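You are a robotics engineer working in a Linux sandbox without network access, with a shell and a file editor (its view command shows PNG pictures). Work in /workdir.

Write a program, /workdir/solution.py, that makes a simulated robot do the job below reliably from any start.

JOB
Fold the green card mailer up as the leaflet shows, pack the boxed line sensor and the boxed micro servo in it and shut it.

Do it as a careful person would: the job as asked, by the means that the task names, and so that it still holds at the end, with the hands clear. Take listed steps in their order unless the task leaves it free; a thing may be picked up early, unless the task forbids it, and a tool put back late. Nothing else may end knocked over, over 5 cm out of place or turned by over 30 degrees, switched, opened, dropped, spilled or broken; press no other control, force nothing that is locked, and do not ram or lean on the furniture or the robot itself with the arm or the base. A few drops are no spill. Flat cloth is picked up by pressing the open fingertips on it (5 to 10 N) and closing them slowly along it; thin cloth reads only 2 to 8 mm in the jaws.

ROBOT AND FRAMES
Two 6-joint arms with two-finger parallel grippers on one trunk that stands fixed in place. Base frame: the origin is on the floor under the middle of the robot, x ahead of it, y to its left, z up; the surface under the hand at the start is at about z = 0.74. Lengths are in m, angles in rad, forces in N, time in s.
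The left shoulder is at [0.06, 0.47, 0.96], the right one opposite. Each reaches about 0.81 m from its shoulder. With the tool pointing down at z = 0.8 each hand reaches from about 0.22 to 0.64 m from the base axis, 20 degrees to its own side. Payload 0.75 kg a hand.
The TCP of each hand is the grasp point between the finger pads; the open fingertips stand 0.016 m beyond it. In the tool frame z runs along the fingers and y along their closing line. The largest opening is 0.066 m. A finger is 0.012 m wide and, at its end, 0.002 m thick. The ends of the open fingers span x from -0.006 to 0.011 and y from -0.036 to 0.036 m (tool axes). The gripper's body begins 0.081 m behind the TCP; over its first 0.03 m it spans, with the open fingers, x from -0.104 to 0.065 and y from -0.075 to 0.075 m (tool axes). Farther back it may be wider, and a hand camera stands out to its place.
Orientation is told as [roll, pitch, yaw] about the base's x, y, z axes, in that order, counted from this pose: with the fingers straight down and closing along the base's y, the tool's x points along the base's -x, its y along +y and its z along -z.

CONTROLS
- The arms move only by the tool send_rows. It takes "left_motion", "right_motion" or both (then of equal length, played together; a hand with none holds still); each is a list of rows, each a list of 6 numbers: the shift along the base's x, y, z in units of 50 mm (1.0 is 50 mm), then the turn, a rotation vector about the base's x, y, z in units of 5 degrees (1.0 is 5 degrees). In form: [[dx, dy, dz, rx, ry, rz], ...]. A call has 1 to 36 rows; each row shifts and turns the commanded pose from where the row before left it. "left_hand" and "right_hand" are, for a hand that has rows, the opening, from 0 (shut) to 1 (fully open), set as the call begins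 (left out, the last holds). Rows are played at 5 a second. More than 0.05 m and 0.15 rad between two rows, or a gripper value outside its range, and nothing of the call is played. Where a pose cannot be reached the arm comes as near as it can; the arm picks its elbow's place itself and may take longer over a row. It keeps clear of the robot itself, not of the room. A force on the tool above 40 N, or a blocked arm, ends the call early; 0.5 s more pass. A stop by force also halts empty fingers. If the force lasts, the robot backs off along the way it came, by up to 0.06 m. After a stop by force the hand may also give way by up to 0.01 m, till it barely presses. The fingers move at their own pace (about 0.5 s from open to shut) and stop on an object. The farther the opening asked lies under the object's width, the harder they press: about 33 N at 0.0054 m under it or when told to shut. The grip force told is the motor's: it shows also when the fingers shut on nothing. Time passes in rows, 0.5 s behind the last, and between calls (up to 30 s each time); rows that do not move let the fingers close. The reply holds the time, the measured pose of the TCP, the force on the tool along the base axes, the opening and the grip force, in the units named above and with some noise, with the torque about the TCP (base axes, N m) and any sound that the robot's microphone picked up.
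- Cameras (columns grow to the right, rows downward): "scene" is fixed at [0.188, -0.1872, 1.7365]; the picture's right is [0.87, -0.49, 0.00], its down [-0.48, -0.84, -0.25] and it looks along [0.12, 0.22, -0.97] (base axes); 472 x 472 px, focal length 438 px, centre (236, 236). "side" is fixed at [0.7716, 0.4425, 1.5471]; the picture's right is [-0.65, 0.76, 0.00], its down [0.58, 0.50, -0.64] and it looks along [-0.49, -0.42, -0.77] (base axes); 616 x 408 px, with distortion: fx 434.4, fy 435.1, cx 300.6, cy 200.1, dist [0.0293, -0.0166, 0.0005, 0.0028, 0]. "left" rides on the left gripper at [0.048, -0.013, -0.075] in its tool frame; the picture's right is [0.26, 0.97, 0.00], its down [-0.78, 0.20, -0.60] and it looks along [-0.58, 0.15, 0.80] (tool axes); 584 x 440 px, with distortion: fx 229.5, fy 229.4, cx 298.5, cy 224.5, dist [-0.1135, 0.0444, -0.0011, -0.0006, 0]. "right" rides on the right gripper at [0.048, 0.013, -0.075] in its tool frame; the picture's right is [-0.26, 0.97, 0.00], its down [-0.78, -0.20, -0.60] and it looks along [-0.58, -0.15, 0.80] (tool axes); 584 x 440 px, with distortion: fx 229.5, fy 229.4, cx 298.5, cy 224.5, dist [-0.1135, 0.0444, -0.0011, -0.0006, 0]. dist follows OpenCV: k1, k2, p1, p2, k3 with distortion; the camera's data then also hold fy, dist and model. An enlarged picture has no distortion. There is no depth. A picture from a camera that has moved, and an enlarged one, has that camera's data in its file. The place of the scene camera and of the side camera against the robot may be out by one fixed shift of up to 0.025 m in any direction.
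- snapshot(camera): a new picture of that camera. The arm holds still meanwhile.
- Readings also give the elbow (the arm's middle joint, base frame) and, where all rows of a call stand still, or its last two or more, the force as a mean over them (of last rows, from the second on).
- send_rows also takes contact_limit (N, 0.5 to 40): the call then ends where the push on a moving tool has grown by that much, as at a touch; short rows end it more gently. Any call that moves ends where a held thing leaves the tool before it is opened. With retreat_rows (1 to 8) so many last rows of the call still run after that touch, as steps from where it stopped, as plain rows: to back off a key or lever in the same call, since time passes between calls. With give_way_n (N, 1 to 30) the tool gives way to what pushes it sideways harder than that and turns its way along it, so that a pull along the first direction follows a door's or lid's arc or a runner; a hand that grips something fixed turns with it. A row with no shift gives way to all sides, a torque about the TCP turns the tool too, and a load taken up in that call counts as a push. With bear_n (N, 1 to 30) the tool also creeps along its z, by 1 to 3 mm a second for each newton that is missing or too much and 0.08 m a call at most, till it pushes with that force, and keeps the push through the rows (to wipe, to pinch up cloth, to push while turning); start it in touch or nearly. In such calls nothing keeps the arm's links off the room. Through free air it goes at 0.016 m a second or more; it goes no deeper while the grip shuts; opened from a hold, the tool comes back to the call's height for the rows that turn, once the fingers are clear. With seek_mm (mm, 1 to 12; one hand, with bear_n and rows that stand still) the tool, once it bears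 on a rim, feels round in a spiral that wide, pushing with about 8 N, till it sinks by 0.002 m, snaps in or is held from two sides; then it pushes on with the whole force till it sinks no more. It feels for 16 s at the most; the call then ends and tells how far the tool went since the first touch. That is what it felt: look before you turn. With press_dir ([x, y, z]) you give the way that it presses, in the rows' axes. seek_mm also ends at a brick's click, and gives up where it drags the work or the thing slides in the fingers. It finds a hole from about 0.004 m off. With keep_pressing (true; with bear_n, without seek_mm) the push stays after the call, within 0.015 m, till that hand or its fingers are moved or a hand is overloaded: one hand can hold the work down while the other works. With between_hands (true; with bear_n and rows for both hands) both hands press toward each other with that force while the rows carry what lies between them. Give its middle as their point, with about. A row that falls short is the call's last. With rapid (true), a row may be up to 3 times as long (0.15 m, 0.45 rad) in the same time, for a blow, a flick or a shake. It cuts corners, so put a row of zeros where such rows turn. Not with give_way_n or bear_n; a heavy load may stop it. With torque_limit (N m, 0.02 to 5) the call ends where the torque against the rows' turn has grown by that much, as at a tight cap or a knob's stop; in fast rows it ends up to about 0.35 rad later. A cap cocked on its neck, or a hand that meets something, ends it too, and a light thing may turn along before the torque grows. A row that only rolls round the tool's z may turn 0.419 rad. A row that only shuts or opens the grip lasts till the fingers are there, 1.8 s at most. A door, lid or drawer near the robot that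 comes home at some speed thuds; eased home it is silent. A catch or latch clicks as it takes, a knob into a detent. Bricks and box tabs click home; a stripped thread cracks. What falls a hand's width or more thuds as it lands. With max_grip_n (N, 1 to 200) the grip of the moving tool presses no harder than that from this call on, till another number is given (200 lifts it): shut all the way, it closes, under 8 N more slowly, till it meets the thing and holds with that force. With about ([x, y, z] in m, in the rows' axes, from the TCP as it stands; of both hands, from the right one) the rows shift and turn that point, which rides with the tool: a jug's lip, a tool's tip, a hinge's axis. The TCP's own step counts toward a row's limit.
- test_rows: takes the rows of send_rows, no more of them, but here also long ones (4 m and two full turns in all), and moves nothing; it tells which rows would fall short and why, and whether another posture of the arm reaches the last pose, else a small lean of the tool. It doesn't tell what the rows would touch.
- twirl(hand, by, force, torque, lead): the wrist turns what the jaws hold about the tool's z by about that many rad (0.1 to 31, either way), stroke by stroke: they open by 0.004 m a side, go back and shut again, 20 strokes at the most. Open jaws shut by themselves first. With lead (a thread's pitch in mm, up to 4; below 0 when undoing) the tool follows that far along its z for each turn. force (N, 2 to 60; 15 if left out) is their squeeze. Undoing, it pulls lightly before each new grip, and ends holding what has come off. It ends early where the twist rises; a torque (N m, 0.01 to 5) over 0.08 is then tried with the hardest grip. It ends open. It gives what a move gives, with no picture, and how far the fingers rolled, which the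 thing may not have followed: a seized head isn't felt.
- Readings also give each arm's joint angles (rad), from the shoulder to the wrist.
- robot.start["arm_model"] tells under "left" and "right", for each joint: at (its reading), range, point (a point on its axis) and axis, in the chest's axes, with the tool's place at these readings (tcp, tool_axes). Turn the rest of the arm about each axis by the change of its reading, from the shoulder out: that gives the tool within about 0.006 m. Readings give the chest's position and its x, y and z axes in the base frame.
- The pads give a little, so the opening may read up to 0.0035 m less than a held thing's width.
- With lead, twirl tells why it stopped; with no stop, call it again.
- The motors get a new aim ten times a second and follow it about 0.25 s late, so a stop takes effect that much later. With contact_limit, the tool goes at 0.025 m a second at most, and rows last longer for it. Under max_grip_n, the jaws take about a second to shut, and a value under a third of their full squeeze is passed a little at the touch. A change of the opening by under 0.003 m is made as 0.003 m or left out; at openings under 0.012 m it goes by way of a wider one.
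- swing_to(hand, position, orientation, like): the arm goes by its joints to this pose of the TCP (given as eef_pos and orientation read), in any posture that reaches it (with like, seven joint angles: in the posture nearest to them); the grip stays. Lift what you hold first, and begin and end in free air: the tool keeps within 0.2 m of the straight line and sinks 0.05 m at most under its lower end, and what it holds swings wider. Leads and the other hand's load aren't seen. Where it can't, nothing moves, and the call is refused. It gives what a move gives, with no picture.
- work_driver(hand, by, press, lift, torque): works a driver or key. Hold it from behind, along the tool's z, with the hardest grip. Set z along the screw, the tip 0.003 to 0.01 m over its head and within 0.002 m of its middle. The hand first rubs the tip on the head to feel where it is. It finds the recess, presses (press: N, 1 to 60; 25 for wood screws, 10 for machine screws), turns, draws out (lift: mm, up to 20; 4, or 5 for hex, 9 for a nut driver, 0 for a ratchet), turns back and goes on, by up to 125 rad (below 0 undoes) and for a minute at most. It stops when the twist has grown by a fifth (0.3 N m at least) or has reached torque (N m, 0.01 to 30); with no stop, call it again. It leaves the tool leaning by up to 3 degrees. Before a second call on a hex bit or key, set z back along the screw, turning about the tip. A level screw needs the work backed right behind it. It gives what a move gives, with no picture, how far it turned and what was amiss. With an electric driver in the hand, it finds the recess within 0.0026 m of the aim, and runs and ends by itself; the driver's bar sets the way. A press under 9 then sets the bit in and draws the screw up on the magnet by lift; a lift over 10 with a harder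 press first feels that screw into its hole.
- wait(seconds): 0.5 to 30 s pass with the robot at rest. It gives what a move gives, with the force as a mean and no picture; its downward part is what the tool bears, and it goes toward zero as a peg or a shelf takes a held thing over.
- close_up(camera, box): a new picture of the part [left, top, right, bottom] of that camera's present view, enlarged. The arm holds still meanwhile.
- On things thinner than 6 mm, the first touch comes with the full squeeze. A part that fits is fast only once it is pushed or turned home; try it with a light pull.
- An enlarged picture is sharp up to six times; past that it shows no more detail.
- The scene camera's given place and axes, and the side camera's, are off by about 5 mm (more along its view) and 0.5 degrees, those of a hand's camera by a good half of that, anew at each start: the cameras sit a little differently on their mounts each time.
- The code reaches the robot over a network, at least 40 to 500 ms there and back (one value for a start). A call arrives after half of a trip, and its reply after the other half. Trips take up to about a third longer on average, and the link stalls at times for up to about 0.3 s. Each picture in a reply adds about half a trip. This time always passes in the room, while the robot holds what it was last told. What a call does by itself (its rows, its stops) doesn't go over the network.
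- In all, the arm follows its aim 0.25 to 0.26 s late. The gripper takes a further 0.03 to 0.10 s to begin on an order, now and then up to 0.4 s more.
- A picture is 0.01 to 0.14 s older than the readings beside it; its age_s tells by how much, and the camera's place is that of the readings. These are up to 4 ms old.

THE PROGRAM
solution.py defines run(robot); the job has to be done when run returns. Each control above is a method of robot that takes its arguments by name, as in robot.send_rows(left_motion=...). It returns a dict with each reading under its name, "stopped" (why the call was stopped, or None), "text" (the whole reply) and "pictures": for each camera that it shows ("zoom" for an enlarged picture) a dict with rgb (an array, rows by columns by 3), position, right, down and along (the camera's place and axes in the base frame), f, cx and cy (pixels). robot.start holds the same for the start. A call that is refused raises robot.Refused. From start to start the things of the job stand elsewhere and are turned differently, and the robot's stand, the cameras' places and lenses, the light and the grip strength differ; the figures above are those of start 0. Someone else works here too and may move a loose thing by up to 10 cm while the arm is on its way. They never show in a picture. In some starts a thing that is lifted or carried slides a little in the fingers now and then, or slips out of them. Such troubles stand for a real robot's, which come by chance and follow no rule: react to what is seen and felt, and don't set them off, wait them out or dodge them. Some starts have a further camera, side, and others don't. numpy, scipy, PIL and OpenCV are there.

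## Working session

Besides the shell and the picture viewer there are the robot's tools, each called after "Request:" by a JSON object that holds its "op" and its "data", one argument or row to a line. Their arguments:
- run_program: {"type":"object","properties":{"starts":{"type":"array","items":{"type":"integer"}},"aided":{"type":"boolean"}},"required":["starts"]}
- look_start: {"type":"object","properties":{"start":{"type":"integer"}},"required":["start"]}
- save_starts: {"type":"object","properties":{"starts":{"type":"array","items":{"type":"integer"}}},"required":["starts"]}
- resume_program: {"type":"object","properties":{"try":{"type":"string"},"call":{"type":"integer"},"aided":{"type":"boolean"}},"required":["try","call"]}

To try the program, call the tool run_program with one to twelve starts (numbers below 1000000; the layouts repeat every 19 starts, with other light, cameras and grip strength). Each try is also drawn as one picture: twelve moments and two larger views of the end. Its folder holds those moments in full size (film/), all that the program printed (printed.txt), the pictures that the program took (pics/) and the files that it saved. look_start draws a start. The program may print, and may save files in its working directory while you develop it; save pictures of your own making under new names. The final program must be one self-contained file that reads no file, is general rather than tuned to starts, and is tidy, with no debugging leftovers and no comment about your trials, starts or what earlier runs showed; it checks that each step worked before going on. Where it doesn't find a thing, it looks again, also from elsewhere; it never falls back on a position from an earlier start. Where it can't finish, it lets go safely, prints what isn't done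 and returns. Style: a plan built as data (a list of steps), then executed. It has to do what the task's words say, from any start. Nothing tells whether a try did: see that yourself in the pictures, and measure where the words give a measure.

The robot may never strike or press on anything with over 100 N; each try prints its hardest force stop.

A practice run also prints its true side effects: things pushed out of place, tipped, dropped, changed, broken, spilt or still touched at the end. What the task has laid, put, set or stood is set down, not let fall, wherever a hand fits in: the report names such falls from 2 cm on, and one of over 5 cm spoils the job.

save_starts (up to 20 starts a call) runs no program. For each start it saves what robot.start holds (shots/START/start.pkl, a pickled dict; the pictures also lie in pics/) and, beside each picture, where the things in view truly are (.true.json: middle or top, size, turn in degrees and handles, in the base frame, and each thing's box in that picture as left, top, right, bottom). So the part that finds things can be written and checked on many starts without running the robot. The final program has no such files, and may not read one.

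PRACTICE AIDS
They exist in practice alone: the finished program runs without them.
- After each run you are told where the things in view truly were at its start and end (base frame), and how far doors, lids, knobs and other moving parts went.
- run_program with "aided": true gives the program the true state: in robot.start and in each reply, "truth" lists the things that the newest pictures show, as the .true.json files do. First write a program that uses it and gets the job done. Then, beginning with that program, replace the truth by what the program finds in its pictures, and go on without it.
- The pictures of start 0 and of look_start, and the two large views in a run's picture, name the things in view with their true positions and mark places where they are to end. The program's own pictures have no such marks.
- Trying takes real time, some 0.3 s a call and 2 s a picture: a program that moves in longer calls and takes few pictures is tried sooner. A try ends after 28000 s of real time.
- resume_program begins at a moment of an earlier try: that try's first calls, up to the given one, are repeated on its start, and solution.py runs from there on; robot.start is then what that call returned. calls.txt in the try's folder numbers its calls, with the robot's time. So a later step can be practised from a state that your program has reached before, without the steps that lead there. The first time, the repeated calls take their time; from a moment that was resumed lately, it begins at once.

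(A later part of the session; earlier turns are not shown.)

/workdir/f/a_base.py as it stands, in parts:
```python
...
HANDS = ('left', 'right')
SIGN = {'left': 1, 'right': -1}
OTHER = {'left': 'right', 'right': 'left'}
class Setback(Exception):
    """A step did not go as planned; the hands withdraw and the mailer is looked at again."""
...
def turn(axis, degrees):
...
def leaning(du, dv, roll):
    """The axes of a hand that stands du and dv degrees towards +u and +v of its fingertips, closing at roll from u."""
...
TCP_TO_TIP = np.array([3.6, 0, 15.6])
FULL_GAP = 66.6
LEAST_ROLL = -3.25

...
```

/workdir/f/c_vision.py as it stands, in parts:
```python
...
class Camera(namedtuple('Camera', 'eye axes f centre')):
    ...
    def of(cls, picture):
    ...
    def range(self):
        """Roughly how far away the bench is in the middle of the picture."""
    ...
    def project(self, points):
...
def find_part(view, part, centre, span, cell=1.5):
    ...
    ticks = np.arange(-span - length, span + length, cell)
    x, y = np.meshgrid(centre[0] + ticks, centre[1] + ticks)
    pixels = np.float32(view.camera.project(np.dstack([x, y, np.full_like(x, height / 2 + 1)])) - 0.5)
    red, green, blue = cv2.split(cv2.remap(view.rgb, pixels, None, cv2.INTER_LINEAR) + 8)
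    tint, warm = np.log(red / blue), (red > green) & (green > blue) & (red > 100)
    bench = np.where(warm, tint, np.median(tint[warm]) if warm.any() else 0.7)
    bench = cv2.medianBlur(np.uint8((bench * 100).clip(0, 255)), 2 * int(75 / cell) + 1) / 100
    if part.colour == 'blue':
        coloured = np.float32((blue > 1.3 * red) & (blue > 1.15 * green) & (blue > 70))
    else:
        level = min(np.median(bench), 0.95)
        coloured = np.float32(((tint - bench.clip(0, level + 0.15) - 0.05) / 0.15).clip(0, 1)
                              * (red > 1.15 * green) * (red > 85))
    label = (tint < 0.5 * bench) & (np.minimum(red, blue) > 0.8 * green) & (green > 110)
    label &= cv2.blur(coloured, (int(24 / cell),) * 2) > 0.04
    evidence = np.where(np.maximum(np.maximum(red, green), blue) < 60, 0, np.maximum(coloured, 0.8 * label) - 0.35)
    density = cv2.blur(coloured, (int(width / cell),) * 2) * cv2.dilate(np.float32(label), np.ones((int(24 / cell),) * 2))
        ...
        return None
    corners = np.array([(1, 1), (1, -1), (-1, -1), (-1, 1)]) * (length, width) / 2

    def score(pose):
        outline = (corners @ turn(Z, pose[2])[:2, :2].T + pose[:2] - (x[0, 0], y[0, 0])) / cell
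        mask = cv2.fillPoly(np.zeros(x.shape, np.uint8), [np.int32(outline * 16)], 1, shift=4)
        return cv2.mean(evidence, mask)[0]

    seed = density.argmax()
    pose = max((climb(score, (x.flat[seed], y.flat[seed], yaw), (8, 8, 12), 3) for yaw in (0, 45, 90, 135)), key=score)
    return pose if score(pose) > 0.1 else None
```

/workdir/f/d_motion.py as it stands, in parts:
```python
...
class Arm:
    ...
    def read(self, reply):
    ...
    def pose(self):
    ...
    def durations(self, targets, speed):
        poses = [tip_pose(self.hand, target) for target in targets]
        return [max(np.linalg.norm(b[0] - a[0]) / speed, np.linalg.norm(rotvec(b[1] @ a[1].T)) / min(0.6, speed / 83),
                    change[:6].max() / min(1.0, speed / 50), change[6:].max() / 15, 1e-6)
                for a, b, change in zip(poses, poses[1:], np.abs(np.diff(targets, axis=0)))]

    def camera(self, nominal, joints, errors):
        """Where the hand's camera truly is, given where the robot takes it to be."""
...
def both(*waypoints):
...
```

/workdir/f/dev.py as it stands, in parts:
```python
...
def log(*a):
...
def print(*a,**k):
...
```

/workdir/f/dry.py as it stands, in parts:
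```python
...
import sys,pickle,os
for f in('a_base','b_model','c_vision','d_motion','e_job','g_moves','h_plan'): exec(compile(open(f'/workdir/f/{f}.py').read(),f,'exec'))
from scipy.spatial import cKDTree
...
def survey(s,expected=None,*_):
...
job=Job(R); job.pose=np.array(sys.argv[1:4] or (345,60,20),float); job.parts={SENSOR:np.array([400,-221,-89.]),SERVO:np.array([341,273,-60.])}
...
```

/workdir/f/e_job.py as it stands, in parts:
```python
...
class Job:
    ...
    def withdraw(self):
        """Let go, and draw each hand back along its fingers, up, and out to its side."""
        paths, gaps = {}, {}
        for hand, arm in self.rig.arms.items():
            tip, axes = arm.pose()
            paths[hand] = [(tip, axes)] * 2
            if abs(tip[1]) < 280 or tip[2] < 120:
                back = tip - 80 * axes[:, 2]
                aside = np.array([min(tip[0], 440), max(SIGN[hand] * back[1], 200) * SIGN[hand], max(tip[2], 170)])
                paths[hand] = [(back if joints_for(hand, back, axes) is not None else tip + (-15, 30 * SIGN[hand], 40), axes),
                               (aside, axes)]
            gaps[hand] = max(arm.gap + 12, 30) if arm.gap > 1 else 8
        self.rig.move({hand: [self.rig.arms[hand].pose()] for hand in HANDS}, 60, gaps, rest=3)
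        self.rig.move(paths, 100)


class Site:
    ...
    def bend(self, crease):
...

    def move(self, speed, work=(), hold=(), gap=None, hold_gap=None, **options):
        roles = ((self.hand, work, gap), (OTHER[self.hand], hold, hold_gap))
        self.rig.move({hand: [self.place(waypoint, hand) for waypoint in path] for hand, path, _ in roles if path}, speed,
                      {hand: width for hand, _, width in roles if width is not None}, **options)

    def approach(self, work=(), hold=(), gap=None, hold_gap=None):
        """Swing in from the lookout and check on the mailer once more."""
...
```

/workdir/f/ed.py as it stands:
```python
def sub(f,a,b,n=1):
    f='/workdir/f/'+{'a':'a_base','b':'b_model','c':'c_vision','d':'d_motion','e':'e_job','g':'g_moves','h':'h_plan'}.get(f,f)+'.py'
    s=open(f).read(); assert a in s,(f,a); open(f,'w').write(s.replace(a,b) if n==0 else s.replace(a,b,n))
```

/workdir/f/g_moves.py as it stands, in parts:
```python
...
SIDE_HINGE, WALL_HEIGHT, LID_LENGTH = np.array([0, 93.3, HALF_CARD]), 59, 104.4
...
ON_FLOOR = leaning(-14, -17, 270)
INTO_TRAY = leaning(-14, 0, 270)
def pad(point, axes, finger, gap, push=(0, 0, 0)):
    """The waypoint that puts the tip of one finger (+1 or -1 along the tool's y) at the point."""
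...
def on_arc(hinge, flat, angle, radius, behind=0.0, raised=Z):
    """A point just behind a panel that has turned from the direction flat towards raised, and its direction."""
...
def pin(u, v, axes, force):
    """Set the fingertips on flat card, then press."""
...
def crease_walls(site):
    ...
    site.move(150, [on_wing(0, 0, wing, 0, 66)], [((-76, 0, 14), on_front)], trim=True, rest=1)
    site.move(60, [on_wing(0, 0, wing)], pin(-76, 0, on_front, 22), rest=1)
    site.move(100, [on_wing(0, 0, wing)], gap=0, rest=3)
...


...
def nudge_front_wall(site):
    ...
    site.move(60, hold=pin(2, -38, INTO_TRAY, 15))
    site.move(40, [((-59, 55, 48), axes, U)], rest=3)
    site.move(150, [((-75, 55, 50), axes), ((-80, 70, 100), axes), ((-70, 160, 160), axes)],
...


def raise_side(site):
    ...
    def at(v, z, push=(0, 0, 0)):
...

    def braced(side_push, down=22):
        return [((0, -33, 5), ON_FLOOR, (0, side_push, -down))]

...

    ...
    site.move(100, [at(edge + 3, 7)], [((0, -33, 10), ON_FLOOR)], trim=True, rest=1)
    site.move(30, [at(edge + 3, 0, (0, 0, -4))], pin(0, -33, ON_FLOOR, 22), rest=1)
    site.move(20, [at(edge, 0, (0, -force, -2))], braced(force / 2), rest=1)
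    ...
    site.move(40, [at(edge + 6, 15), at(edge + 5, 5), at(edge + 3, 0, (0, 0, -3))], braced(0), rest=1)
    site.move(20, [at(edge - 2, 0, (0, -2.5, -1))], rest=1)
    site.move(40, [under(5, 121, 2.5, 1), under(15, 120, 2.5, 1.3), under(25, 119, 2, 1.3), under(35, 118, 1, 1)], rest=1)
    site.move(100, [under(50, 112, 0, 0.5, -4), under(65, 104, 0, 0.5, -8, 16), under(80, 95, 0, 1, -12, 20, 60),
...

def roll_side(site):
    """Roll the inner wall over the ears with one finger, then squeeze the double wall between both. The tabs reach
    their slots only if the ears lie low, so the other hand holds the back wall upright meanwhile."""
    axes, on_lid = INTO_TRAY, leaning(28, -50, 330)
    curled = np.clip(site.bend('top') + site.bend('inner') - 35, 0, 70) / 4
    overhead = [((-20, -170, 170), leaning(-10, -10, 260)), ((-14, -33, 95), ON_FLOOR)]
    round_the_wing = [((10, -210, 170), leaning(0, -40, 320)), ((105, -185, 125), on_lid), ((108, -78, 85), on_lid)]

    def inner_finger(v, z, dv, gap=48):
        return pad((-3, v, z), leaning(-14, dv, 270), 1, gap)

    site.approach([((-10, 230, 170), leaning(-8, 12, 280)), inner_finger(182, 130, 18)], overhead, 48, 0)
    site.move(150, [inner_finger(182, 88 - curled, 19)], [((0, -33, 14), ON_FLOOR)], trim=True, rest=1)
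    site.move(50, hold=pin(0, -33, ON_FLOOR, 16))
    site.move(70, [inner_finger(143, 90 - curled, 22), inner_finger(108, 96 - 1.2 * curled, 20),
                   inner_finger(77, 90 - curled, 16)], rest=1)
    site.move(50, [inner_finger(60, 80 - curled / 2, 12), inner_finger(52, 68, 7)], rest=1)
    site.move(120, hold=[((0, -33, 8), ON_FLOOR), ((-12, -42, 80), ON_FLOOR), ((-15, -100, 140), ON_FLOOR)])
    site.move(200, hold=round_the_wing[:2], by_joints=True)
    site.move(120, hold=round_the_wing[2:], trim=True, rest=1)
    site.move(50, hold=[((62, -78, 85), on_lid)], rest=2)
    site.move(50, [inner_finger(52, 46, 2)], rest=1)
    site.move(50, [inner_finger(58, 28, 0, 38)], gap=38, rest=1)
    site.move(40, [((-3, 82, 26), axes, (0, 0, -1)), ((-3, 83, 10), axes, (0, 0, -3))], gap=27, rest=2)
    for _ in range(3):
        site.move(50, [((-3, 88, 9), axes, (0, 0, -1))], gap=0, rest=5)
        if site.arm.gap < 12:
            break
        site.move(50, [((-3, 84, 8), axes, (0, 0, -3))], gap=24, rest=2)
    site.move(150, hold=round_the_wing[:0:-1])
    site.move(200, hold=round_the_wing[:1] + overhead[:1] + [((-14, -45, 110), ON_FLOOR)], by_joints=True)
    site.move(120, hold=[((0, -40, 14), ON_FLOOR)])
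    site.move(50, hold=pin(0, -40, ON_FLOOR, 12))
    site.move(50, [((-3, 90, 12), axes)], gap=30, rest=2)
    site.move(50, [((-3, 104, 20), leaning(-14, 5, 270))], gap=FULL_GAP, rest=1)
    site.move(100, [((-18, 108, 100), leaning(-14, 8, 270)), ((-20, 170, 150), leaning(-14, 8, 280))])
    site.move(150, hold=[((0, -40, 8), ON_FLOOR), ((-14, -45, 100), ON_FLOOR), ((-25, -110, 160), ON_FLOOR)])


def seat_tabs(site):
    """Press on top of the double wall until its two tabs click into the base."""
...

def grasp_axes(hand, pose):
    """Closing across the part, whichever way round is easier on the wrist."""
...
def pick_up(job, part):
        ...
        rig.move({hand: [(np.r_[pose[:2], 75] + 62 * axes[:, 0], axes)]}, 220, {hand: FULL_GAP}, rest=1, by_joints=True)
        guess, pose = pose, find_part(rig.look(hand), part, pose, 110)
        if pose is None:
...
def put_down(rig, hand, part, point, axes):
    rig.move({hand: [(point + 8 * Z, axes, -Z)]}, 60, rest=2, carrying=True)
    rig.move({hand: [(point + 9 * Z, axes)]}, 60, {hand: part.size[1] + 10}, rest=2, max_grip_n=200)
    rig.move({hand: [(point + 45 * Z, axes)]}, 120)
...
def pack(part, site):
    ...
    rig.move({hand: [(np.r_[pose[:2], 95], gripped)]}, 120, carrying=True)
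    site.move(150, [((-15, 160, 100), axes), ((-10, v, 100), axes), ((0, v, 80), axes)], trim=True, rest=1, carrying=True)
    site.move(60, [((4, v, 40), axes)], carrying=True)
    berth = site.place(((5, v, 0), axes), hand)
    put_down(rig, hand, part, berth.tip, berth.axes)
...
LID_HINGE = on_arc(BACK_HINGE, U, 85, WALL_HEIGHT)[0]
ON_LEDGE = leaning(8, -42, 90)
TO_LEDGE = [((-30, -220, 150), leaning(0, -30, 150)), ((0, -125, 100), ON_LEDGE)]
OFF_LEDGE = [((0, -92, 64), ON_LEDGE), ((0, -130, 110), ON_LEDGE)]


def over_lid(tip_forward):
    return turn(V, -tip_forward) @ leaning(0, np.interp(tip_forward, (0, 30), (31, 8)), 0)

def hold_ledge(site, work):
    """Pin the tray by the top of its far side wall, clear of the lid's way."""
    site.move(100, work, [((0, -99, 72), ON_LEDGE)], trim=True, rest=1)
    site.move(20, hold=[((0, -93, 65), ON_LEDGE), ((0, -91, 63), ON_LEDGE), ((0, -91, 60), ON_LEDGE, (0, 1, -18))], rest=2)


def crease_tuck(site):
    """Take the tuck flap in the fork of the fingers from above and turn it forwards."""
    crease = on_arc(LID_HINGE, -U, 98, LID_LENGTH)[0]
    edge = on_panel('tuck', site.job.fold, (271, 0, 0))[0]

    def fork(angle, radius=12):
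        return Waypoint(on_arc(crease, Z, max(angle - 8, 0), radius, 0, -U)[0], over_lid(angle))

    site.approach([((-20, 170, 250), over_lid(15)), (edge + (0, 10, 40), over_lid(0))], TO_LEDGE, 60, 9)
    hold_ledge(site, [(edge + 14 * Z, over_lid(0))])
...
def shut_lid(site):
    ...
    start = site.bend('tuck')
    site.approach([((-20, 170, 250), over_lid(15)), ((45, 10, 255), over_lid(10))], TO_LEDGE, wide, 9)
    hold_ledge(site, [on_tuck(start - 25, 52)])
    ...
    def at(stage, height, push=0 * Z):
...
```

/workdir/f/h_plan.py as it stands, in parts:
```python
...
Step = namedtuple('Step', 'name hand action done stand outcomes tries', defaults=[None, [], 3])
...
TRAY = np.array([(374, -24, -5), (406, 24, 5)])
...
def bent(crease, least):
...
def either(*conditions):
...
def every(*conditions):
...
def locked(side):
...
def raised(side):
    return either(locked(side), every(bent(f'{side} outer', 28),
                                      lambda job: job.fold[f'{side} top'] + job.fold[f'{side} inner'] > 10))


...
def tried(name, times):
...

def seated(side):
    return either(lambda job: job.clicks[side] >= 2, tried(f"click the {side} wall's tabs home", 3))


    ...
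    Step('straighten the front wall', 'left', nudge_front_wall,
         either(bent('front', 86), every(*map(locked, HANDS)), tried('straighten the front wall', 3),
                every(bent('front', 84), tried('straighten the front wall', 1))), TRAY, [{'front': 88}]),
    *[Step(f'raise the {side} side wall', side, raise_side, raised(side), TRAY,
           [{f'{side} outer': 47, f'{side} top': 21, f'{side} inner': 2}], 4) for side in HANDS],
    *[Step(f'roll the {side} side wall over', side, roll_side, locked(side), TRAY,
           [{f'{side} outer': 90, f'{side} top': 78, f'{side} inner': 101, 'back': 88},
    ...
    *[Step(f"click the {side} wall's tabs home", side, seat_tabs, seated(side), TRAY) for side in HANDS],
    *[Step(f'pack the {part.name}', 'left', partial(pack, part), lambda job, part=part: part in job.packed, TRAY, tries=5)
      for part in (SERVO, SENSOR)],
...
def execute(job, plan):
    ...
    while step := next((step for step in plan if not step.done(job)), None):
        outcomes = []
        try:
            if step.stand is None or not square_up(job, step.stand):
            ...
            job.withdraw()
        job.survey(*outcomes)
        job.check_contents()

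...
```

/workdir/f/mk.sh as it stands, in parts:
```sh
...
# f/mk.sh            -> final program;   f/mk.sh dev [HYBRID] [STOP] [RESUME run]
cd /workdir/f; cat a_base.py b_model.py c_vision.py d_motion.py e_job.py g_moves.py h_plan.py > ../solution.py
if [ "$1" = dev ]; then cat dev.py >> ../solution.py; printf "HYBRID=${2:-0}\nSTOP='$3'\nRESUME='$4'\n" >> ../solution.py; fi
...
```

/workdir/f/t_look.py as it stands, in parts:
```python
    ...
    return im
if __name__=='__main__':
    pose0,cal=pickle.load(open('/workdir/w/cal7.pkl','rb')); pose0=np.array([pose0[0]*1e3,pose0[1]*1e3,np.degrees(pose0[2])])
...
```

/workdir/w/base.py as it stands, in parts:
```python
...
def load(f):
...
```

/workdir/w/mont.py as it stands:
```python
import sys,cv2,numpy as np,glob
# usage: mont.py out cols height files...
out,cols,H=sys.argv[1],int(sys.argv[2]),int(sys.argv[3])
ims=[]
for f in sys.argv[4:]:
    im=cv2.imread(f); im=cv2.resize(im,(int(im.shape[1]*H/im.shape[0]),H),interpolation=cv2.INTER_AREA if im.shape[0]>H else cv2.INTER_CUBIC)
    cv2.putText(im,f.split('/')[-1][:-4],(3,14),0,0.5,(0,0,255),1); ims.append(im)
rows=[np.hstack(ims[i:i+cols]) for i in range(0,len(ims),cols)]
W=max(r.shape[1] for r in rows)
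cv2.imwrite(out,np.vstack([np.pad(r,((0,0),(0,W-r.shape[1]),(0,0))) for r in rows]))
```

View /tmp/m.png

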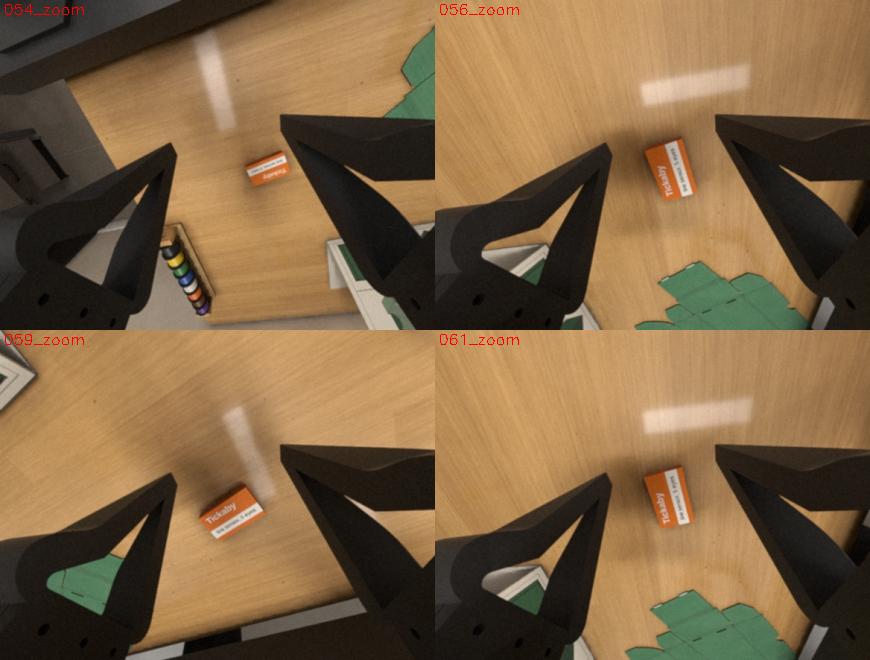

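```bash
cd /workdir; cat > /tmp/fp.py <<'E'
import sys,json,numpy as np,cv2
src=''.join(open(f'/workdir/f/{n}.py').read() for n in('a_base','b_model','c_vision'))
src=src.replace("    seed = density.argmax()\n","    DBG.update(locals())\n    seed = density.argmax()\n")
G={'DBG':{}}; exec(src,G)
def view(p):
    j=json.load(open(p[:-4]+'.json')); return G['View'](G['Camera'].of(j),cv2.imread(p)[...,::-1])
if __name__=='__main__':
    rows=[]
    for n in('056','059'):
        v=view(f'/workdir/runs/046_start12/pics/{n}_zoom.png')
        r=G['find_part'](v,G['SENSOR'],(412,-255),110); print(r); d=G['DBG']
        im=np.dstack([d['blue'],d['green'],d['red']]).clip(0,255).astype('uint8')
        g=lambda a:cv2.cvtColor(np.uint8(np.clip(a,0,1)*255),cv2.COLOR_GRAY2BGR)
        rows.append(np.hstack([im,g(d['tint']/2),g(d['coloured']),g(d['label']*1.0),g(d['density'])]))
    cv2.imwrite('/tmp/m.png',np.vstack(rows))
E
python3 /tmp/fp.py
```

```text
[ 419.5 -276.5  -12. ]
[ 401.5 -261.5  102. ]
```

View /tmp/m.png

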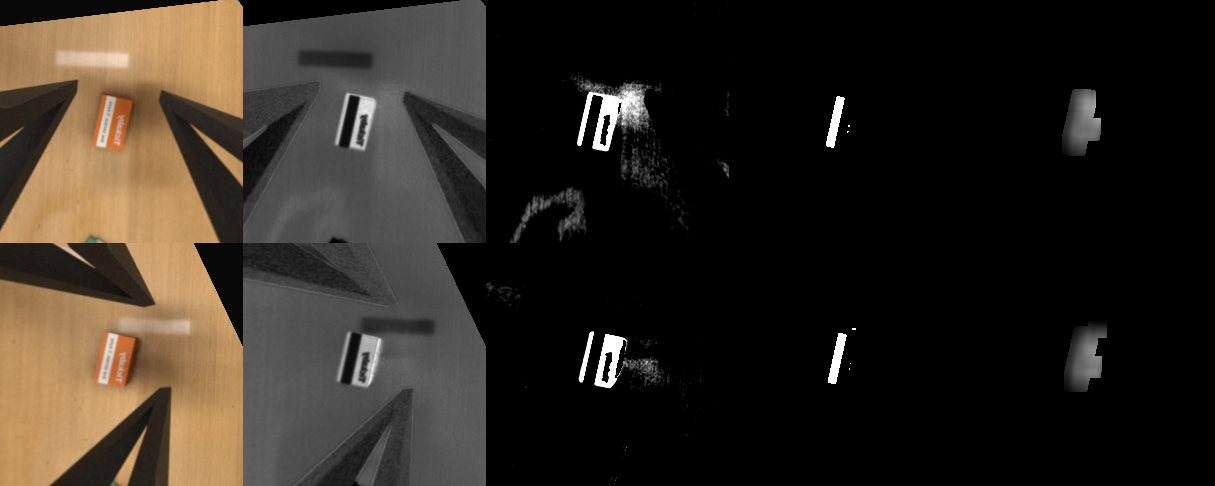

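```bash
cd /workdir/f; cp c_vision.py /tmp/c_old.py; python3 - <<'E'
from ed import sub
sub('c','''        level = min(np.median(bench), 0.95)
        coloured = np.float32(((tint - bench.clip(0, level + 0.15) - 0.05) / 0.15).clip(0, 1)
                              * (red > 1.15 * green) * (red > 85))
''','''        excess = np.float32((tint - bench.clip(0, min(np.median(bench), 0.95) + 0.15)) * (red > 1.15 * green) * (red > 85))
        strongest = cv2.dilate(cv2.blur(excess, (int(8 / cell),) * 2), np.ones((int(100 / cell),) * 2))
        coloured = ((excess - np.maximum(0.05, 0.4 * strongest - 0.07)) / 0.15).clip(0, 1)
    coloured = cv2.morphologyEx(coloured, cv2.MORPH_CLOSE, np.ones((int(8 / cell),) * 2))
''')
E
cat > /tmp/fp2.py <<'E'
import sys,json,glob,re,pickle,numpy as np,cv2
def load(c):
    G={}; exec(open('/workdir/f/a_base.py').read()+open('/workdir/f/b_model.py').read()+open(c).read(),G); return G
O,N=load('/tmp/c_old.py'),load('/workdir/f/c_vision.py')
def view(G,p):
    j=json.load(open(p[:-4]+'.json')); return G['View'](G['Camera'].of(j),cv2.imread(p)[...,::-1])
f=lambda r,t:'None' if r is None else '[%.0f %.0f %.0f]'%(*(r-t)[:2],(r[2]-t[2]+90)%180-90)
bad=lambda r,t: r is None or np.linalg.norm((r-t)[:2])>22 or abs((r[2]-t[2]+90)%180-90)>9
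n=[0,0,0]
for d in sorted(glob.glob('/workdir/runs/04[56]_start*')):
    L=open(d+'/log.txt').read()
    for part in('SENSOR','SERVO'):
        m=re.findall(r'LOCATE '+N[part].name+r' \[.*?\] \[(.*?)\]',L)
        if not m: continue
        T=[np.array(list(map(float,x.split())))[:3] for x in m]
        for p in sorted(glob.glob(d+'/pics/*_zoom.png')):
            k=int(p.split('/')[-1][:3])
            if not 43<k<72: continue
            vo=view(O,p)
            if vo.camera.eye[2]>400: continue
            px=vo.camera.project(np.r_[T[0][:2],8])
            if not((px>40)&(px<np.array(vo.rgb.shape[1::-1])-40)).all(): continue
            ro,rn=O['find_part'](vo,O[part],T[0][:2],110),N['find_part'](view(N,p),N[part],T[0][:2],110)
            bo,bn=all(bad(ro,t) for t in T),all(bad(rn,t) for t in T); n[0]+=1;n[1]+=bo;n[2]+=bn
            if bo!=bn or(bn and rn is not None): print(p[14:],part,f(ro,T[0]),f(rn,T[0]))
print(n)
E
python3 /tmp/fp2.py
```

```text
045_start15/pics/050_zoom.png SENSOR [20 20 2] [22 -1 2]
045_start15/pics/071_zoom.png SENSOR [24 -96 2] [25 -108 4]
045_start7/pics/047_zoom.png SERVO [26 17 -2] [26 17 -2]
046_start0/pics/047_zoom.png SERVO [-0 -7 -11] [-0 -7 -11]
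046_start0/pics/055_zoom.png SERVO [-1 -6 -10] [-1 -6 -10]
046_start12/pics/056_zoom.png SENSOR [12 -22 68] [-9 -2 5]
046_start12/pics/061_zoom.png SENSOR [9 -18 68] [-9 -2 5]
046_start12/pics/051_zoom.png SERVO [-46 21 7] [-46 35 6]
046_start15/pics/050_zoom.png SENSOR [20 19 2] [22 -1 2]
046_start15/pics/071_zoom.png SENSOR [16 -76 -6] [20 -102 -1]
046_start5/pics/054_zoom.png SENSOR [-4 -14 -73] [-4 -2 2]
046_start5/pics/059_zoom.png SENSOR [15 -18 -85] [1 -4 8]
046_start5/pics/071_zoom.png SENSOR [5 -205 -19] [9 -158 4]
046_start7/pics/047_zoom.png SERVO [22 16 -2] [22 16 -2]
[76, 17, 10]
```

```bash
cd /workdir/runs; python3 /workdir/w/mont.py /tmp/m.png 4 220 046_start15/pics/050_zoom.png 046_start15/pics/071_zoom.png 046_start5/pics/071_zoom.png 046_start12/pics/051_zoom.png; grep LOCATE 046_start15/log.txt 046_start5/log.txt | cut -c1-120
```

```text
046_start15/log.txt:LOCATE boxed line sensor [404 -274 -57] [ 397. -279.  -62.    8.]
046_start15/log.txt:LOCATE boxed micro servo [466 330 -63] [465. 324. -69.   8.]
046_start15/log.txt:LOCATE boxed line sensor [406 -274 -57] [ 397. -279.  -62.    8.]
046_start15/log.txt:LOCATE boxed line sensor [400 -374 -60] [ 393. -376.  -62.    8.]
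046_start15/log.txt:LOCATE boxed micro servo [467 330 -69] [465. 324. -69.   8.]
046_start15/log.txt:LOCATE boxed line sensor [400 -372 -63] [ 393. -376.  -62.    8.]
046_start5/log.txt:LOCATE boxed line sensor [403 -224 87] [ 400. -221.  -89.    8.]
046_start5/log.txt:LOCATE boxed micro servo [446 369 62] [ 437.  369. -115.    8.]
046_start5/log.txt:LOCATE boxed line sensor [398 -236 0] [ 400. -221.  -89.    8.]
046_start5/log.txt:LOCATE boxed line sensor [403 -378 93] [ 401. -376.  -88.    8.]
046_start5/log.txt:LOCATE boxed micro servo [446 369 63] [ 437.  369. -115.    8.]
046_start5/log.txt:LOCATE boxed line sensor [403 -378 93] [ 401. -376.  -88.    8.]
```

View /tmp/m.png

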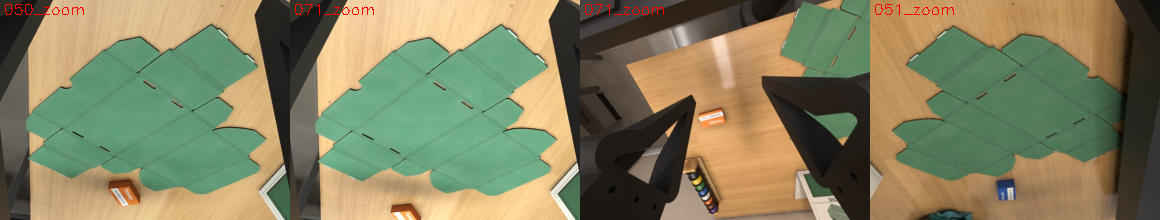

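```bash
cd /workdir/runs; for s in 0 2 5 7 15; do echo == $s; grep -h "roll_side:1198\|roll_side:1199\|roll_side:120[0137]" 046_start$s/log.txt | head -12 | sed -E 's/ (L|R)(fe|be|w|o)[-0-9]+//g; s/roll_side://; s/F\[[^]]*\]//' | cut -c1-100 | awk 'NR<=6'; done
```

```text
== 0
  579 1198 r[65 -80 83]e[3 -2 -2]g0 M[392 9 -1] F86 B84 Lt75 Li10 
  580 1199 l[-1 74 47]e[2 -2 2]g48 M[392 9 -1] F86 B84 Lt98 Li16 
  582 1200 l[-1 73 31]e[2 -4 3]g39 M[392 9 -1] F86 B84 Lt98 Li39 
  584 1201 l[-2 79 16]e[1 -4 6]g26 M[390 9 -2] F86 B90 Lt98 Li61 
  586 1203 l[-1 83 15]e[2 -5 6]g8 M[391 5 -2] F86 B90 Lt71 Li110 
  588 1207 r[110 -186 124]e[5 -1 -1]g0 M[391 5 -2] F86 B90 Lt71 Li109 
== 2
  555 1198 r[64 -78 83]e[2 -0 -2]g0 M[393 -1 -1] F86 B83 Lt77 Li8 
  556 1199 l[-1 76 48]e[2 0 3]g48 M[392 -1 -1] F86 B83 Lt99 Li18 
  558 1200 l[-3 77 30]e[-0 -0 2]g38 M[392 5 -1] F86 B83 Lt99 Li40 
  559 1201 l[-3 81 13]e[0 -2 3]g26 M[392 4 -1] F86 B83 Lt97 Li64 
  561 1203 l[-3 86 13]e[-0 -2 4]g8 M[392 0 -1] F86 B83 Lt70 Li110 
  563 1207 r[106 -184 124]e[1 1 -1]g0 M[392 0 -1] F86 B91 Lt71 Li109 
== 5
  528 1198 r[64 -78 85]e[2 -0 -0]g0 M[393 -2 0] F87 B85 Lt74 Li10 
  529 1199 l[-2 77 48]e[1 1 3]g48 M[393 -2 0] F87 B85 Lt99 Li16 
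  530 1200 l[-4 76 31]e[-1 -1 3]g38 M[392 2 0] F87 B85 Lt99 Li38 
  532 1201 l[-2 81 16]e[1 -2 6]g27 M[393 1 0] F87 B85 Lt98 Li61 
  534 1203 l[-2 84 16]e[1 -4 7]g8 M[393 -4 0] F87 B85 Lt71 Li110 
  536 1207 r[109 -188 123]e[4 -3 -2]g0 M[393 -4 0]/1 F87 B91 Lt71 Li109 
== 7
  576 1198 r[63 -78 82]e[1 -0 -3]g0 M[393 -10 -2] F92 B83 Lt69 Li10 
  578 1199 l[4 74 60]e[6 -2 15]g47 M[394 -11 -2] F92 B83 Lt72 Li21 
  579 1200 l[7 67 60]e[10 -10 32]g38 M[396 -13 -3] F92 B83 Lt71 Li21 
  581 1201 l[-3 87 7]e[0 4 -3]g27 M[393 1 -3] F91 B83 Lt97 Li64 
  583 1203 l[-2 89 8]e[1 1 -1]g8 M[395 -6 -2] F91 B83 Lt69 Li111 
  585 1207 r[110 -188 123]e[5 -3 -2]g0 M[396 -5 -2]/1 F91 B91 Lt70 Li110 
== 15
  515 1198 r[65 -79 83]e[3 -1 -2]g0 M[398 -1 -2] F87 B84 Lt76 Li9 
  516 1199 l[-2 76 49]e[1 0 4]g48 M[398 -1 -2] F87 B84 Lt99 Li14 
  517 1200 l[-4 76 31]e[-1 -1 3]g38 M[398 0 -2] F87 B84 Lt99 Li40 
  519 1201 l[-4 81 16]e[-1 -2 6]g26 M[397 -2 -2] F87 B84 Lt98 Li62 
  521 1203 l[-3 84 15]e[-0 -4 6]g8 M[398 -7 -2]/1 F87 B84 Lt71 Li110 
  522 1207 r[108 -185 123]e[3 0 -2]g0 M[398 -7 -2]/1 F87 B91 Lt71 Li109 
```

```bash
cd /workdir/runs/046_start2; python3 - <<'E'
import pickle,glob,numpy as np
for f in sorted(glob.glob('state_*.pkl'))[-6:]:
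    d=pickle.load(open(f,'rb')); t=d['true']; p=t['pose']; a=np.radians(p[2]); R=np.array([[np.cos(a),np.sin(a)],[-np.sin(a),np.cos(a)]])
    print(f,{k[6:]:np.r_[R@(v[:2]-p[:2]),v[2]-p[2],v[3]].round(0).tolist() for k,v in t['parts'].items()})
E
awk '/STEP pack the boxed micro/{c++} c==1' log.txt | head -33 | sed -E 's/ (L|R)(fe|be|w|o|t|i)[-0-9]+//g' | cut -c1-130
```

```text
state_0717.1.pkl {'line sensor': [-21.0, -384.0, -62.0, 8.0], 'micro servo': [9.0, 41.0, 179.0, 11.0]}
state_0749.8.pkl {'line sensor': [11.0, -35.0, -2.0, 11.0], 'micro servo': [9.0, 42.0, 178.0, 11.0]}
state_0788.5.pkl {'line sensor': [11.0, -36.0, -2.0, 11.0], 'micro servo': [9.0, 41.0, 178.0, 11.0]}
state_0827.5.pkl {'line sensor': [12.0, -36.0, -2.0, 11.0], 'micro servo': [8.0, 42.0, 179.0, 11.0]}
state_0859.5.pkl {'line sensor': [11.0, -35.0, -2.0, 11.0], 'micro servo': [9.0, 43.0, 179.0, 11.0]}
state_0906.2.pkl {'line sensor': [11.0, -37.0, -3.0, 11.0], 'micro servo': [10.0, 40.0, 179.0, 11.0]}
STEP pack the boxed micro servo 0
  690 locate:866 l[-101 290 191]e[6 0 1]F[-0 -1 2]g66 r[-55 -319 212]e[5 1 2]F[2 2 0]g66 M[397 7 -1]  
LOCATE boxed micro servo [335 316 78] [ 338.  313. -102.    8.]
  694 pick_up:1242 l[-48 362 91]e[1 -2 1]F[-0 0 2]g66 M[397 7 -1]  
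  696 pick_up:1249 l[-64 302 30]e[0 -0 -0]F[-2 2 1]g66 M[397 7 -1] F86 
  698 pick_up:1250 l[-62 300 8]e[2 -2 2]F[0 0 2]g66 M[397 7 -1] F86 
  700 pick_up:1251 l[-63 302 7]e[1 -1 1]F[-0 0 3]g35 M[397 7 -1] F86 
  701 pack:1278 l[-64 304 94]e[-0 1 -1]F[-1 0 -2]g35 M[397 7 -1] F86 
  706 pack:1279 l[1 38 80]e[1 1 0]F[-4 5 1]g35 M[397 7 -1] F86 B91 
  707 pack:1280 l[4 37 41]e[0 0 1]F[-1 1 2]g35 M[397 7 -1] F86 B91 
  709 put_down:1258 l[7 39 11]e[2 2 3]F[-2 2 5]g35 M[397 6 -1] F86 B91 
  710 put_down:1259 l[7 38 10]e[2 1 1]F[-0 1 -0]g45 M[397 8 -1] F86 B91 
  711 put_down:1260 l[7 37 44]e[2 0 -1]F[-0 -0 -2]g45 M[396 9 -1] F86 B91 
  713 pack:1283 l[-25 158 140]e[5 -2 -0]F[2 -4 -1]g45 M[396 9 -1] F86 B91 
  717 to_lookout:751 l[-58 298 212]e[3 -1 2]F[3 -2 -0]g66 r[-56 -320 213]e[4 0 3]F[1 0 0]g66 M[396 9 -1]  
717.1 SURVEY [395.5 12.7 -0.7] q0.91 F87 B89 lid4 | dpose[-0.5 3.7 0.3] Lt:83/72 Rt:83/70 Li:96/115 Ri:96/117
   packed {'micro servo': '[12 39 1]'}
STEP pack the boxed line sensor 0
  722 locate:866 r[-97 -315 189]e[4 -1 -1]F[2 1 0]g66 l[-62 296 212]e[2 -0 2]F[2 -2 -0]g66 M[396 9 -1]  
LOCATE boxed line sensor [372 -374 -63] [ 368. -375.  -63.    8.]
  727 pick_up:1242 r[10 -440 90]e[1 0 0]F[1 0 1]g66 M[396 9 -1]  
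  729 pick_up:1249 r[-22 -380 31]e[2 0 1]F[1 0 0]g66 M[396 9 -1]  
  731 pick_up:1250 r[-23 -380 7]e[1 1 1]F[1 -0 1]g66 M[396 9 -1]  
  733 pick_up:1251 r[-24 -380 6]e[0 0 -0]F[-0 -1 4]g43 M[396 9 -1]  
  734 pack:1278 r[-24 -379 95]e[-1 2 -0]F[-0 1 -3]g43 M[396 9 -1]  
  738 pack:1279 r[-1 -32 78]e[-1 1 -2]F[-4 -5 0]g43 M[396 9 -1] F86 B91 
  740 pack:1280 r[5 -34 41]e[1 -1 1]F[-0 1 2]g43 M[396 9 -1] F86 B91 
  742 put_down:1258 r[6 -36 9]e[1 -3 1]F[0 -2 4]g43 M[396 9 -1] F86 B91 
  743 put_down:1259 r[7 -36 9]e[2 -3 -0]F[-2 -1 1]g54 M[396 6 -1] F86 B91 
  744 put_down:1260 r[8 -34 42]e[3 -1 -3]F[0 -0 -2]g54 M[395 4 0] F86 B91 
  746 pack:1283 r[-28 -161 140]e[2 -1 -0]F[2 4 -0]g54 M[395 4 0] F86 B91 
  750 to_lookout:751 l[-63 297 212]e[1 1 2]F[1 -1 0]g66 r[-52 -324 213]e[5 -1 3]F[4 1 -1]g66 M[395 4 0]  
749.8 SURVEY [394.0 8.2 0.1] q0.94 F87 B89 lid3 | dpose[-1.0 4.2 0.1] Lt:83/73 Rt:83/70 Li:96/115 Ri:96/118
```

```bash
cd /workdir/f; python3 - <<'E'
from ed import sub
import re
s=open('g_moves.py').read()
a=s.index('def roll_side(site):'); b=s.index('def grasp_axes')
new='''def roll_side(site):
    """Roll the inner wall over the ears with one finger, then squeeze the double wall between both. The tabs reach
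    their slots only if the ears lie low, so the other hand holds the back wall upright meanwhile."""
    axes, on_lid = INTO_TRAY, leaning(28, -50, 330)
    overhead = [((-20, -170, 170), leaning(-10, -10, 260)), ((-14, -33, 95), ON_FLOOR)]
    round_the_wing = [((10, -210, 170), leaning(0, -40, 320)), ((105, -185, 125), on_lid), ((108, -78, 85), on_lid)]
    outer, curl = site.bend('outer'), site.bend('top') + site.bend('inner')

    def by_curl(*values):
        return np.interp(curl, (27, 50, 70, 100), values)

    def inner_finger(v, z, dv, gap=48):
        return pad((-3, v, z), leaning(-14, dv, 270 + 0.4 * dv), 1, gap)

    top_crease = on_arc(SIDE_HINGE, V, outer, WALL_HEIGHT)[0]
    _, v, z = on_arc(top_crease, V, outer + curl, by_curl(46, 36, 33, 0))[0]
    z, over, wider = by_curl(z, z, z, 70), by_curl(90, 77, 73, 69), by_curl(0, 0, 4, 16)
    gap = 48 + wider
    site.approach([((-10, 230, 170), leaning(-8, 12, 280)), inner_finger(v + 28, 130, 18, gap)], overhead, gap, 0)
    site.move(150, [inner_finger(v + 28, z, 19, gap)], [((0, -33, 14), ON_FLOOR)], trim=True, rest=1)
    site.move(50, hold=pin(0, -33, ON_FLOOR, 16))
    site.move(70, [inner_finger(v - 10, z + 3, 22, gap), inner_finger(min(108, v - 15), over + 4, 20 + wider / 4, gap),
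                   inner_finger(77 - wider, over, 16 + wider / 2, gap)], rest=1)
    site.move(50, [inner_finger(60 - wider, (over + 68) / 2, 12 + wider / 2, gap)])
    site.move(50, [inner_finger(52, by_curl(68, 68, 66, 56), 7)], gap=48, rest=1)
    site.move(120, hold=[((0, -33, 8), ON_FLOOR), ((-12, -42, 80), ON_FLOOR), ((-15, -100, 140), ON_FLOOR)])
    site.move(200, hold=round_the_wing[:2], by_joints=True)
    site.move(120, hold=round_the_wing[2:], trim=True, rest=1)
    site.move(50, hold=[((62, -78, 85), on_lid)], rest=2)
    site.move(50, [inner_finger(52, 46, 2)], rest=1)
    site.move(50, [inner_finger(58, 28, 0, 38)], gap=38, rest=1)
    site.move(40, [((-3, 82, 26), axes, -Z), ((-3, 83, 12), axes, -3 * Z)], gap=27, rest=2)
    for _ in range(3):
        site.move(50, [((-3, 88, 12), axes, -Z)], gap=0, rest=5)
        if site.arm.gap < 12:
            break
        site.move(50, [((-3, 84, 8), axes, -3 * Z)], gap=24, rest=2)
    site.move(50, [((-3, 88, 12), axes, -Z)], gap=0, rest=3, max_grip_n=5)
    site.move(20, [((-3, 88, 5), axes, -7 * Z)], rest=4)  # strokes the inner wall down, its tabs into the slots
    site.move(150, hold=round_the_wing[:0:-1])
    site.move(200, hold=round_the_wing[:1] + overhead[:1] + [((-14, -45, 110), ON_FLOOR)], by_joints=True)
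    site.move(120, hold=[((0, -40, 14), ON_FLOOR)])
    site.move(50, hold=pin(0, -40, ON_FLOOR, 12))
    site.move(50, [((-3, 90, 12), axes)], gap=30, rest=2, max_grip_n=FULL_GRIP)
    site.move(50, [((-3, 104, 20), leaning(-14, 5, 270))], gap=FULL_GAP, rest=1)
    site.move(100, [((-18, 108, 100), leaning(-14, 8, 270)), ((-20, 170, 150), leaning(-14, 8, 280))])
    site.move(150, hold=[((0, -40, 8), ON_FLOOR), ((-14, -45, 100), ON_FLOOR), ((-25, -110, 160), ON_FLOOR)])


def seat_tabs(site):
    """Press on top of the double wall until its two tabs click into the base."""
    axes = leaning(-14, 6, 0)
    site.approach([((-12, 110, 110), axes)], gap=0)
    site.move(100, [((-2, 86, 72), axes)], trim=True, rest=1)
    site.move(30, [((0, 86, 62), axes), ((0, 86, 62), axes, -(18 + 2 * site.attempt) * Z)], rest=2)
    site.move(100, [((0, 86, 66), axes), ((-15, 110, 120), axes)])


'''
s=s[:a]+new+s[b:]
a=s.index('ON_LEDGE = '); b=s.index('def over_lid')
s=s[:a]+'''ON_LEDGE = leaning(8, -42, 90)
TO_LEDGE = [((-30, -220, 150), leaning(0, -30, 150)), ((0, -100, 110), ON_LEDGE)]
OFF_LEDGE = [((0, -90, 62), ON_LEDGE), ((0, -91, 78), ON_LEDGE), ((0, -130, 115), ON_LEDGE)]


'''+s[b:]
a=s.index('def hold_ledge'); b=s.index('def crease_tuck')
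s=s[:a]+'''def hold_ledge(site, work):
    """Pin the tray by the top of its far side wall, clear of the lid's way."""
    ledge = np.array([0, -90, 62])
    site.move(100, work, [(ledge + 26 * Z, ON_LEDGE), (ledge + 16 * Z, ON_LEDGE)], trim=True, rest=1)
    for _ in range(3):
        site.move(40, hold=[(ledge + 6 * Z, ON_LEDGE)], trim=True, rest=1)
        site.move(25, hold=[(ledge, ON_LEDGE), (ledge, ON_LEDGE, -14 * Z)], rest=2)
        if np.abs(site.holding_at() - ledge)[1:].max() < 3.5:
            return
        site.move(50, hold=[(ledge + 18 * Z, ON_LEDGE)], rest=1)
    raise Setback('the fingertips miss the top of the side wall')


'''+s[b:]
open('g_moves.py','w').write(s)
sub('g',"TO_LEDGE, 60, 9)","TO_LEDGE, 60, 0)")
sub('g',"TO_LEDGE, wide, 9)","TO_LEDGE, wide, 0)")
sub('g',"max_grip_n=200","max_grip_n=FULL_GRIP")
sub('a',"FULL_GAP = 66.6\n","FULL_GAP, FULL_GRIP = 66.6, 200\n")
sub('e',"60, gaps, rest=3)","60, gaps, rest=3, max_grip_n=FULL_GRIP)")
sub('e','''    def move(self, speed, work=()''','''    def holding_at(self):
        tip = self.rig.arms[OTHER[self.hand]].pose()[0] - (*self.pinned_at[:2], 0)
        return turn(Z, -self.pinned_at[2]) @ tip * (1, SIGN[self.hand], 1)

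    def move(self, speed, work=()''')
# raise_side
sub('g','''    site.move(20, [at(edge - 2, 0, (0, -2.5, -1))], rest=1)
''','''    site.move(20, [at(edge - 4, 0, (0, -2, 0))], braced(2))
    site.move(7, [at(edge - 4, 0, (0, -2, 6))], rest=1)  # lightens the fingertip till it slides under the edge
''')
sub('g',"def braced(side_push, down=22):","def braced(side_push, down=20):")
sub('g',"pin(0, -33, ON_FLOOR, 22), rest=1)","pin(0, -33, ON_FLOOR, 20), rest=1)")
sub('g',"pin(-76, 0, on_front, 22)","pin(-76, 0, on_front, 20)")
sub('d',"change[6:].max() / 15, 1e-6)","change[6:].max() / min(15, speed / 2), 1e-6)")
sub('g',"[((-59, 55, 48), axes, U)], rest=3)","[((-63, 55, 48), axes)], rest=3)")
sub('g',"[((4, v, 40), axes)]","[((1, v, 40), axes)]")
sub('g',"((5, v, 0), axes)","((2, v, 0), axes)")
sub('g',"((0, v, 80), axes)], trim","((-2, v, 80), axes)], trim")
# plan
sub('h','''    return either(locked(side), every(bent(f'{side} outer', 28),
                                      lambda job: job.fold[f'{side} top'] + job.fold[f'{side} inner'] > 10))
''','''    return every(bent(f'{side} outer', 14), lambda job: job.fold[f'{side} top'] + job.fold[f'{side} inner'] > 12)
''')
sub('h','''def seated(side):
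    return either(lambda job: job.clicks[side] >= 2, tried(f"click the {side} wall's tabs home", 3))
''','''def side_wall_steps(side):
    """A wall whose tabs did not click when it was pressed is squeezed anew."""
    roll, press = f'roll the {side} side wall over', f"click the {side} wall's tabs home"

    def folded(outer, top, inner):
        return {f'{side} outer': outer, f'{side} top': top, f'{side} inner': inner, 'back': 88}

    def clicked(job):
        return job.clicks[side] >= 2

    return [Step(roll, side, roll_side, every(locked(side), either(clicked, lambda job: job.tries[roll] > job.tries[press])),
                 TRAY, [folded(90, 78, 101), folded(52, 48, 62), folded(48, 42, 10)], 5),
            Step(press, side, seat_tabs, clicked, TRAY, [folded(90, 78, 101), folded(52, 48, 62)], 5)]
''')
s=open('h_plan.py').read()
a=s.index("    *[Step(f'roll the {side}"); b=s.index("    *[Step(f'pack the")
s=s[:a]+"    *side_wall_steps('left'),\n    *side_wall_steps('right'),\n"+s[b:]
open('h_plan.py','w').write(s)
sub('h','''           [{f'{side} outer': 47, f'{side} top': 21, f'{side} inner': 2}], 4) for side in HANDS],''','''           [{f'{side} outer': outer, f'{side} top': top, f'{side} inner': 2} for outer, top in ((47, 21), (21, 46))], 4)
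      for side in HANDS],''')
sub('h','''         either(bent('front', 86), every(*map(locked, HANDS)), tried('straighten the front wall', 3),
                every(bent('front', 84), tried('straighten the front wall', 1))), TRAY, [{'front': 88}]),''','''         either(bent('front', 85), every(*map(locked, HANDS)), tried('straighten the front wall', 3),
                every(bent('front', 83), tried('straighten the front wall', 1))), TRAY, [{'front': 87}]),''')
sub('h','''        outcomes = []
        try:''','''        outcomes, clicks = [], job.rig.clicks
        try:''')
sub('h','''        job.survey(*outcomes)
''','''        job.clicks[step.hand] += job.rig.clicks - clicks
        job.survey(*outcomes)
''')
E
cat margins.py | head -40; cat /tmp/dbg.py | head -30; grep -h "heard" /workdir/runs/046_start*/log.txt | sed -E 's/^ *[0-9]+ ([a-z_]+):.*(heard.*)/\1 \2/' | cut -c1-80 | sort | uniq -c
```

```text
"""Per manoeuvre: reach margins over a grid of poses.  python3 margins.py [names]"""
import sys
want=sys.argv[1:]; sys.argv=sys.argv[:1]+['349','2','1']
src=open('/workdir/f/dry.py').read().replace("def report(before,after):","""REC={}
def report(before,after):
    for tag,qs,g,pose in LOG:
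        fn=tag.split(':')[0]
        if fn in('to_lookout','drag_blank','carry_tray','pick_up','put_down','set_aside','locate','<module>') : continue
        if fn=='hold_ledge': fn='shut_lid'
        key=CUR[0] or fn
        H=turn(Z,pose[2])
        for q in qs[-1::-4]:
            for h in HANDS:
                t,A=tip_pose(h,q[h])
                if abs(t[1])<230 and t[2]<260: REC.setdefault(key,{})[(h,*np.round(t/3),*np.round(A[:,2]*20))]=(h,(t-(*pose[:2],0))@H,H.T@A,tag)
    LOG.clear()
def report0(before,after):""")
exec(src)
def margin(rec,pose):
    H=turn(Z,pose[2]); w={}
    for h,t,A,tag in rec.values():
        t=H@t+(*pose[:2],0); A=H@A; q=joints_for(h,t,A)
        if q is None: m={'reach':-1}
        else:
            P=t+(BODY-TCP_TO_TIP)@A.T
            m={'J2':1.222-q[1],'J3':q[2]-.4,'J6':3.05-abs(q[5]),'J4':3.05-abs(q[3]),'J5':2.2-q[4],'q4':q[4]-.15,'plate':(np.maximum(P[:,0]-177,P[:,2]-93).min()-14)/200}
        for k,v in m.items():
            if v<w.get(k,(9,))[0]: w[k]=(v,tag)
    k=min(w,key=lambda k:w[k][0]); return w[k][0],k,w[k][1].split(':')[1]
for key,rec in REC.items():
    if 'right' in key or (want and not any(x in key for x in want)): continue
    near=any(x in key for x in('a wing','crease the front','back wall up'))
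    xs=(325,337,349,361) if near else (365,380,395,410)
    print('==',key,len(rec))
    for x in xs:
        print(' x',x,' | '.join(' '.join('%5.2f%-5s%3s'%margin(rec,(x,y,yaw)) for yaw in(-5,5)) for y in(-20,0,20)))
import sys
src=open('/workdir/f/dry.py').read().replace("job.survey(); execute","""
_c=Arm.course
def course(s,w,*a,**k):
    try: return _c(s,w,*a,**k)
    except Setback:
        import traceback; traceback.print_stack(limit=5); print(job.pose,[np.round(x.tip) for x in w],[joints_for(s.hand,x.tip,x.axes) is None for x in w]); sys.exit()
Arm.course=course
job.survey(); execute""")
exec(src)
      4 seat_tabs heard: click, click
```

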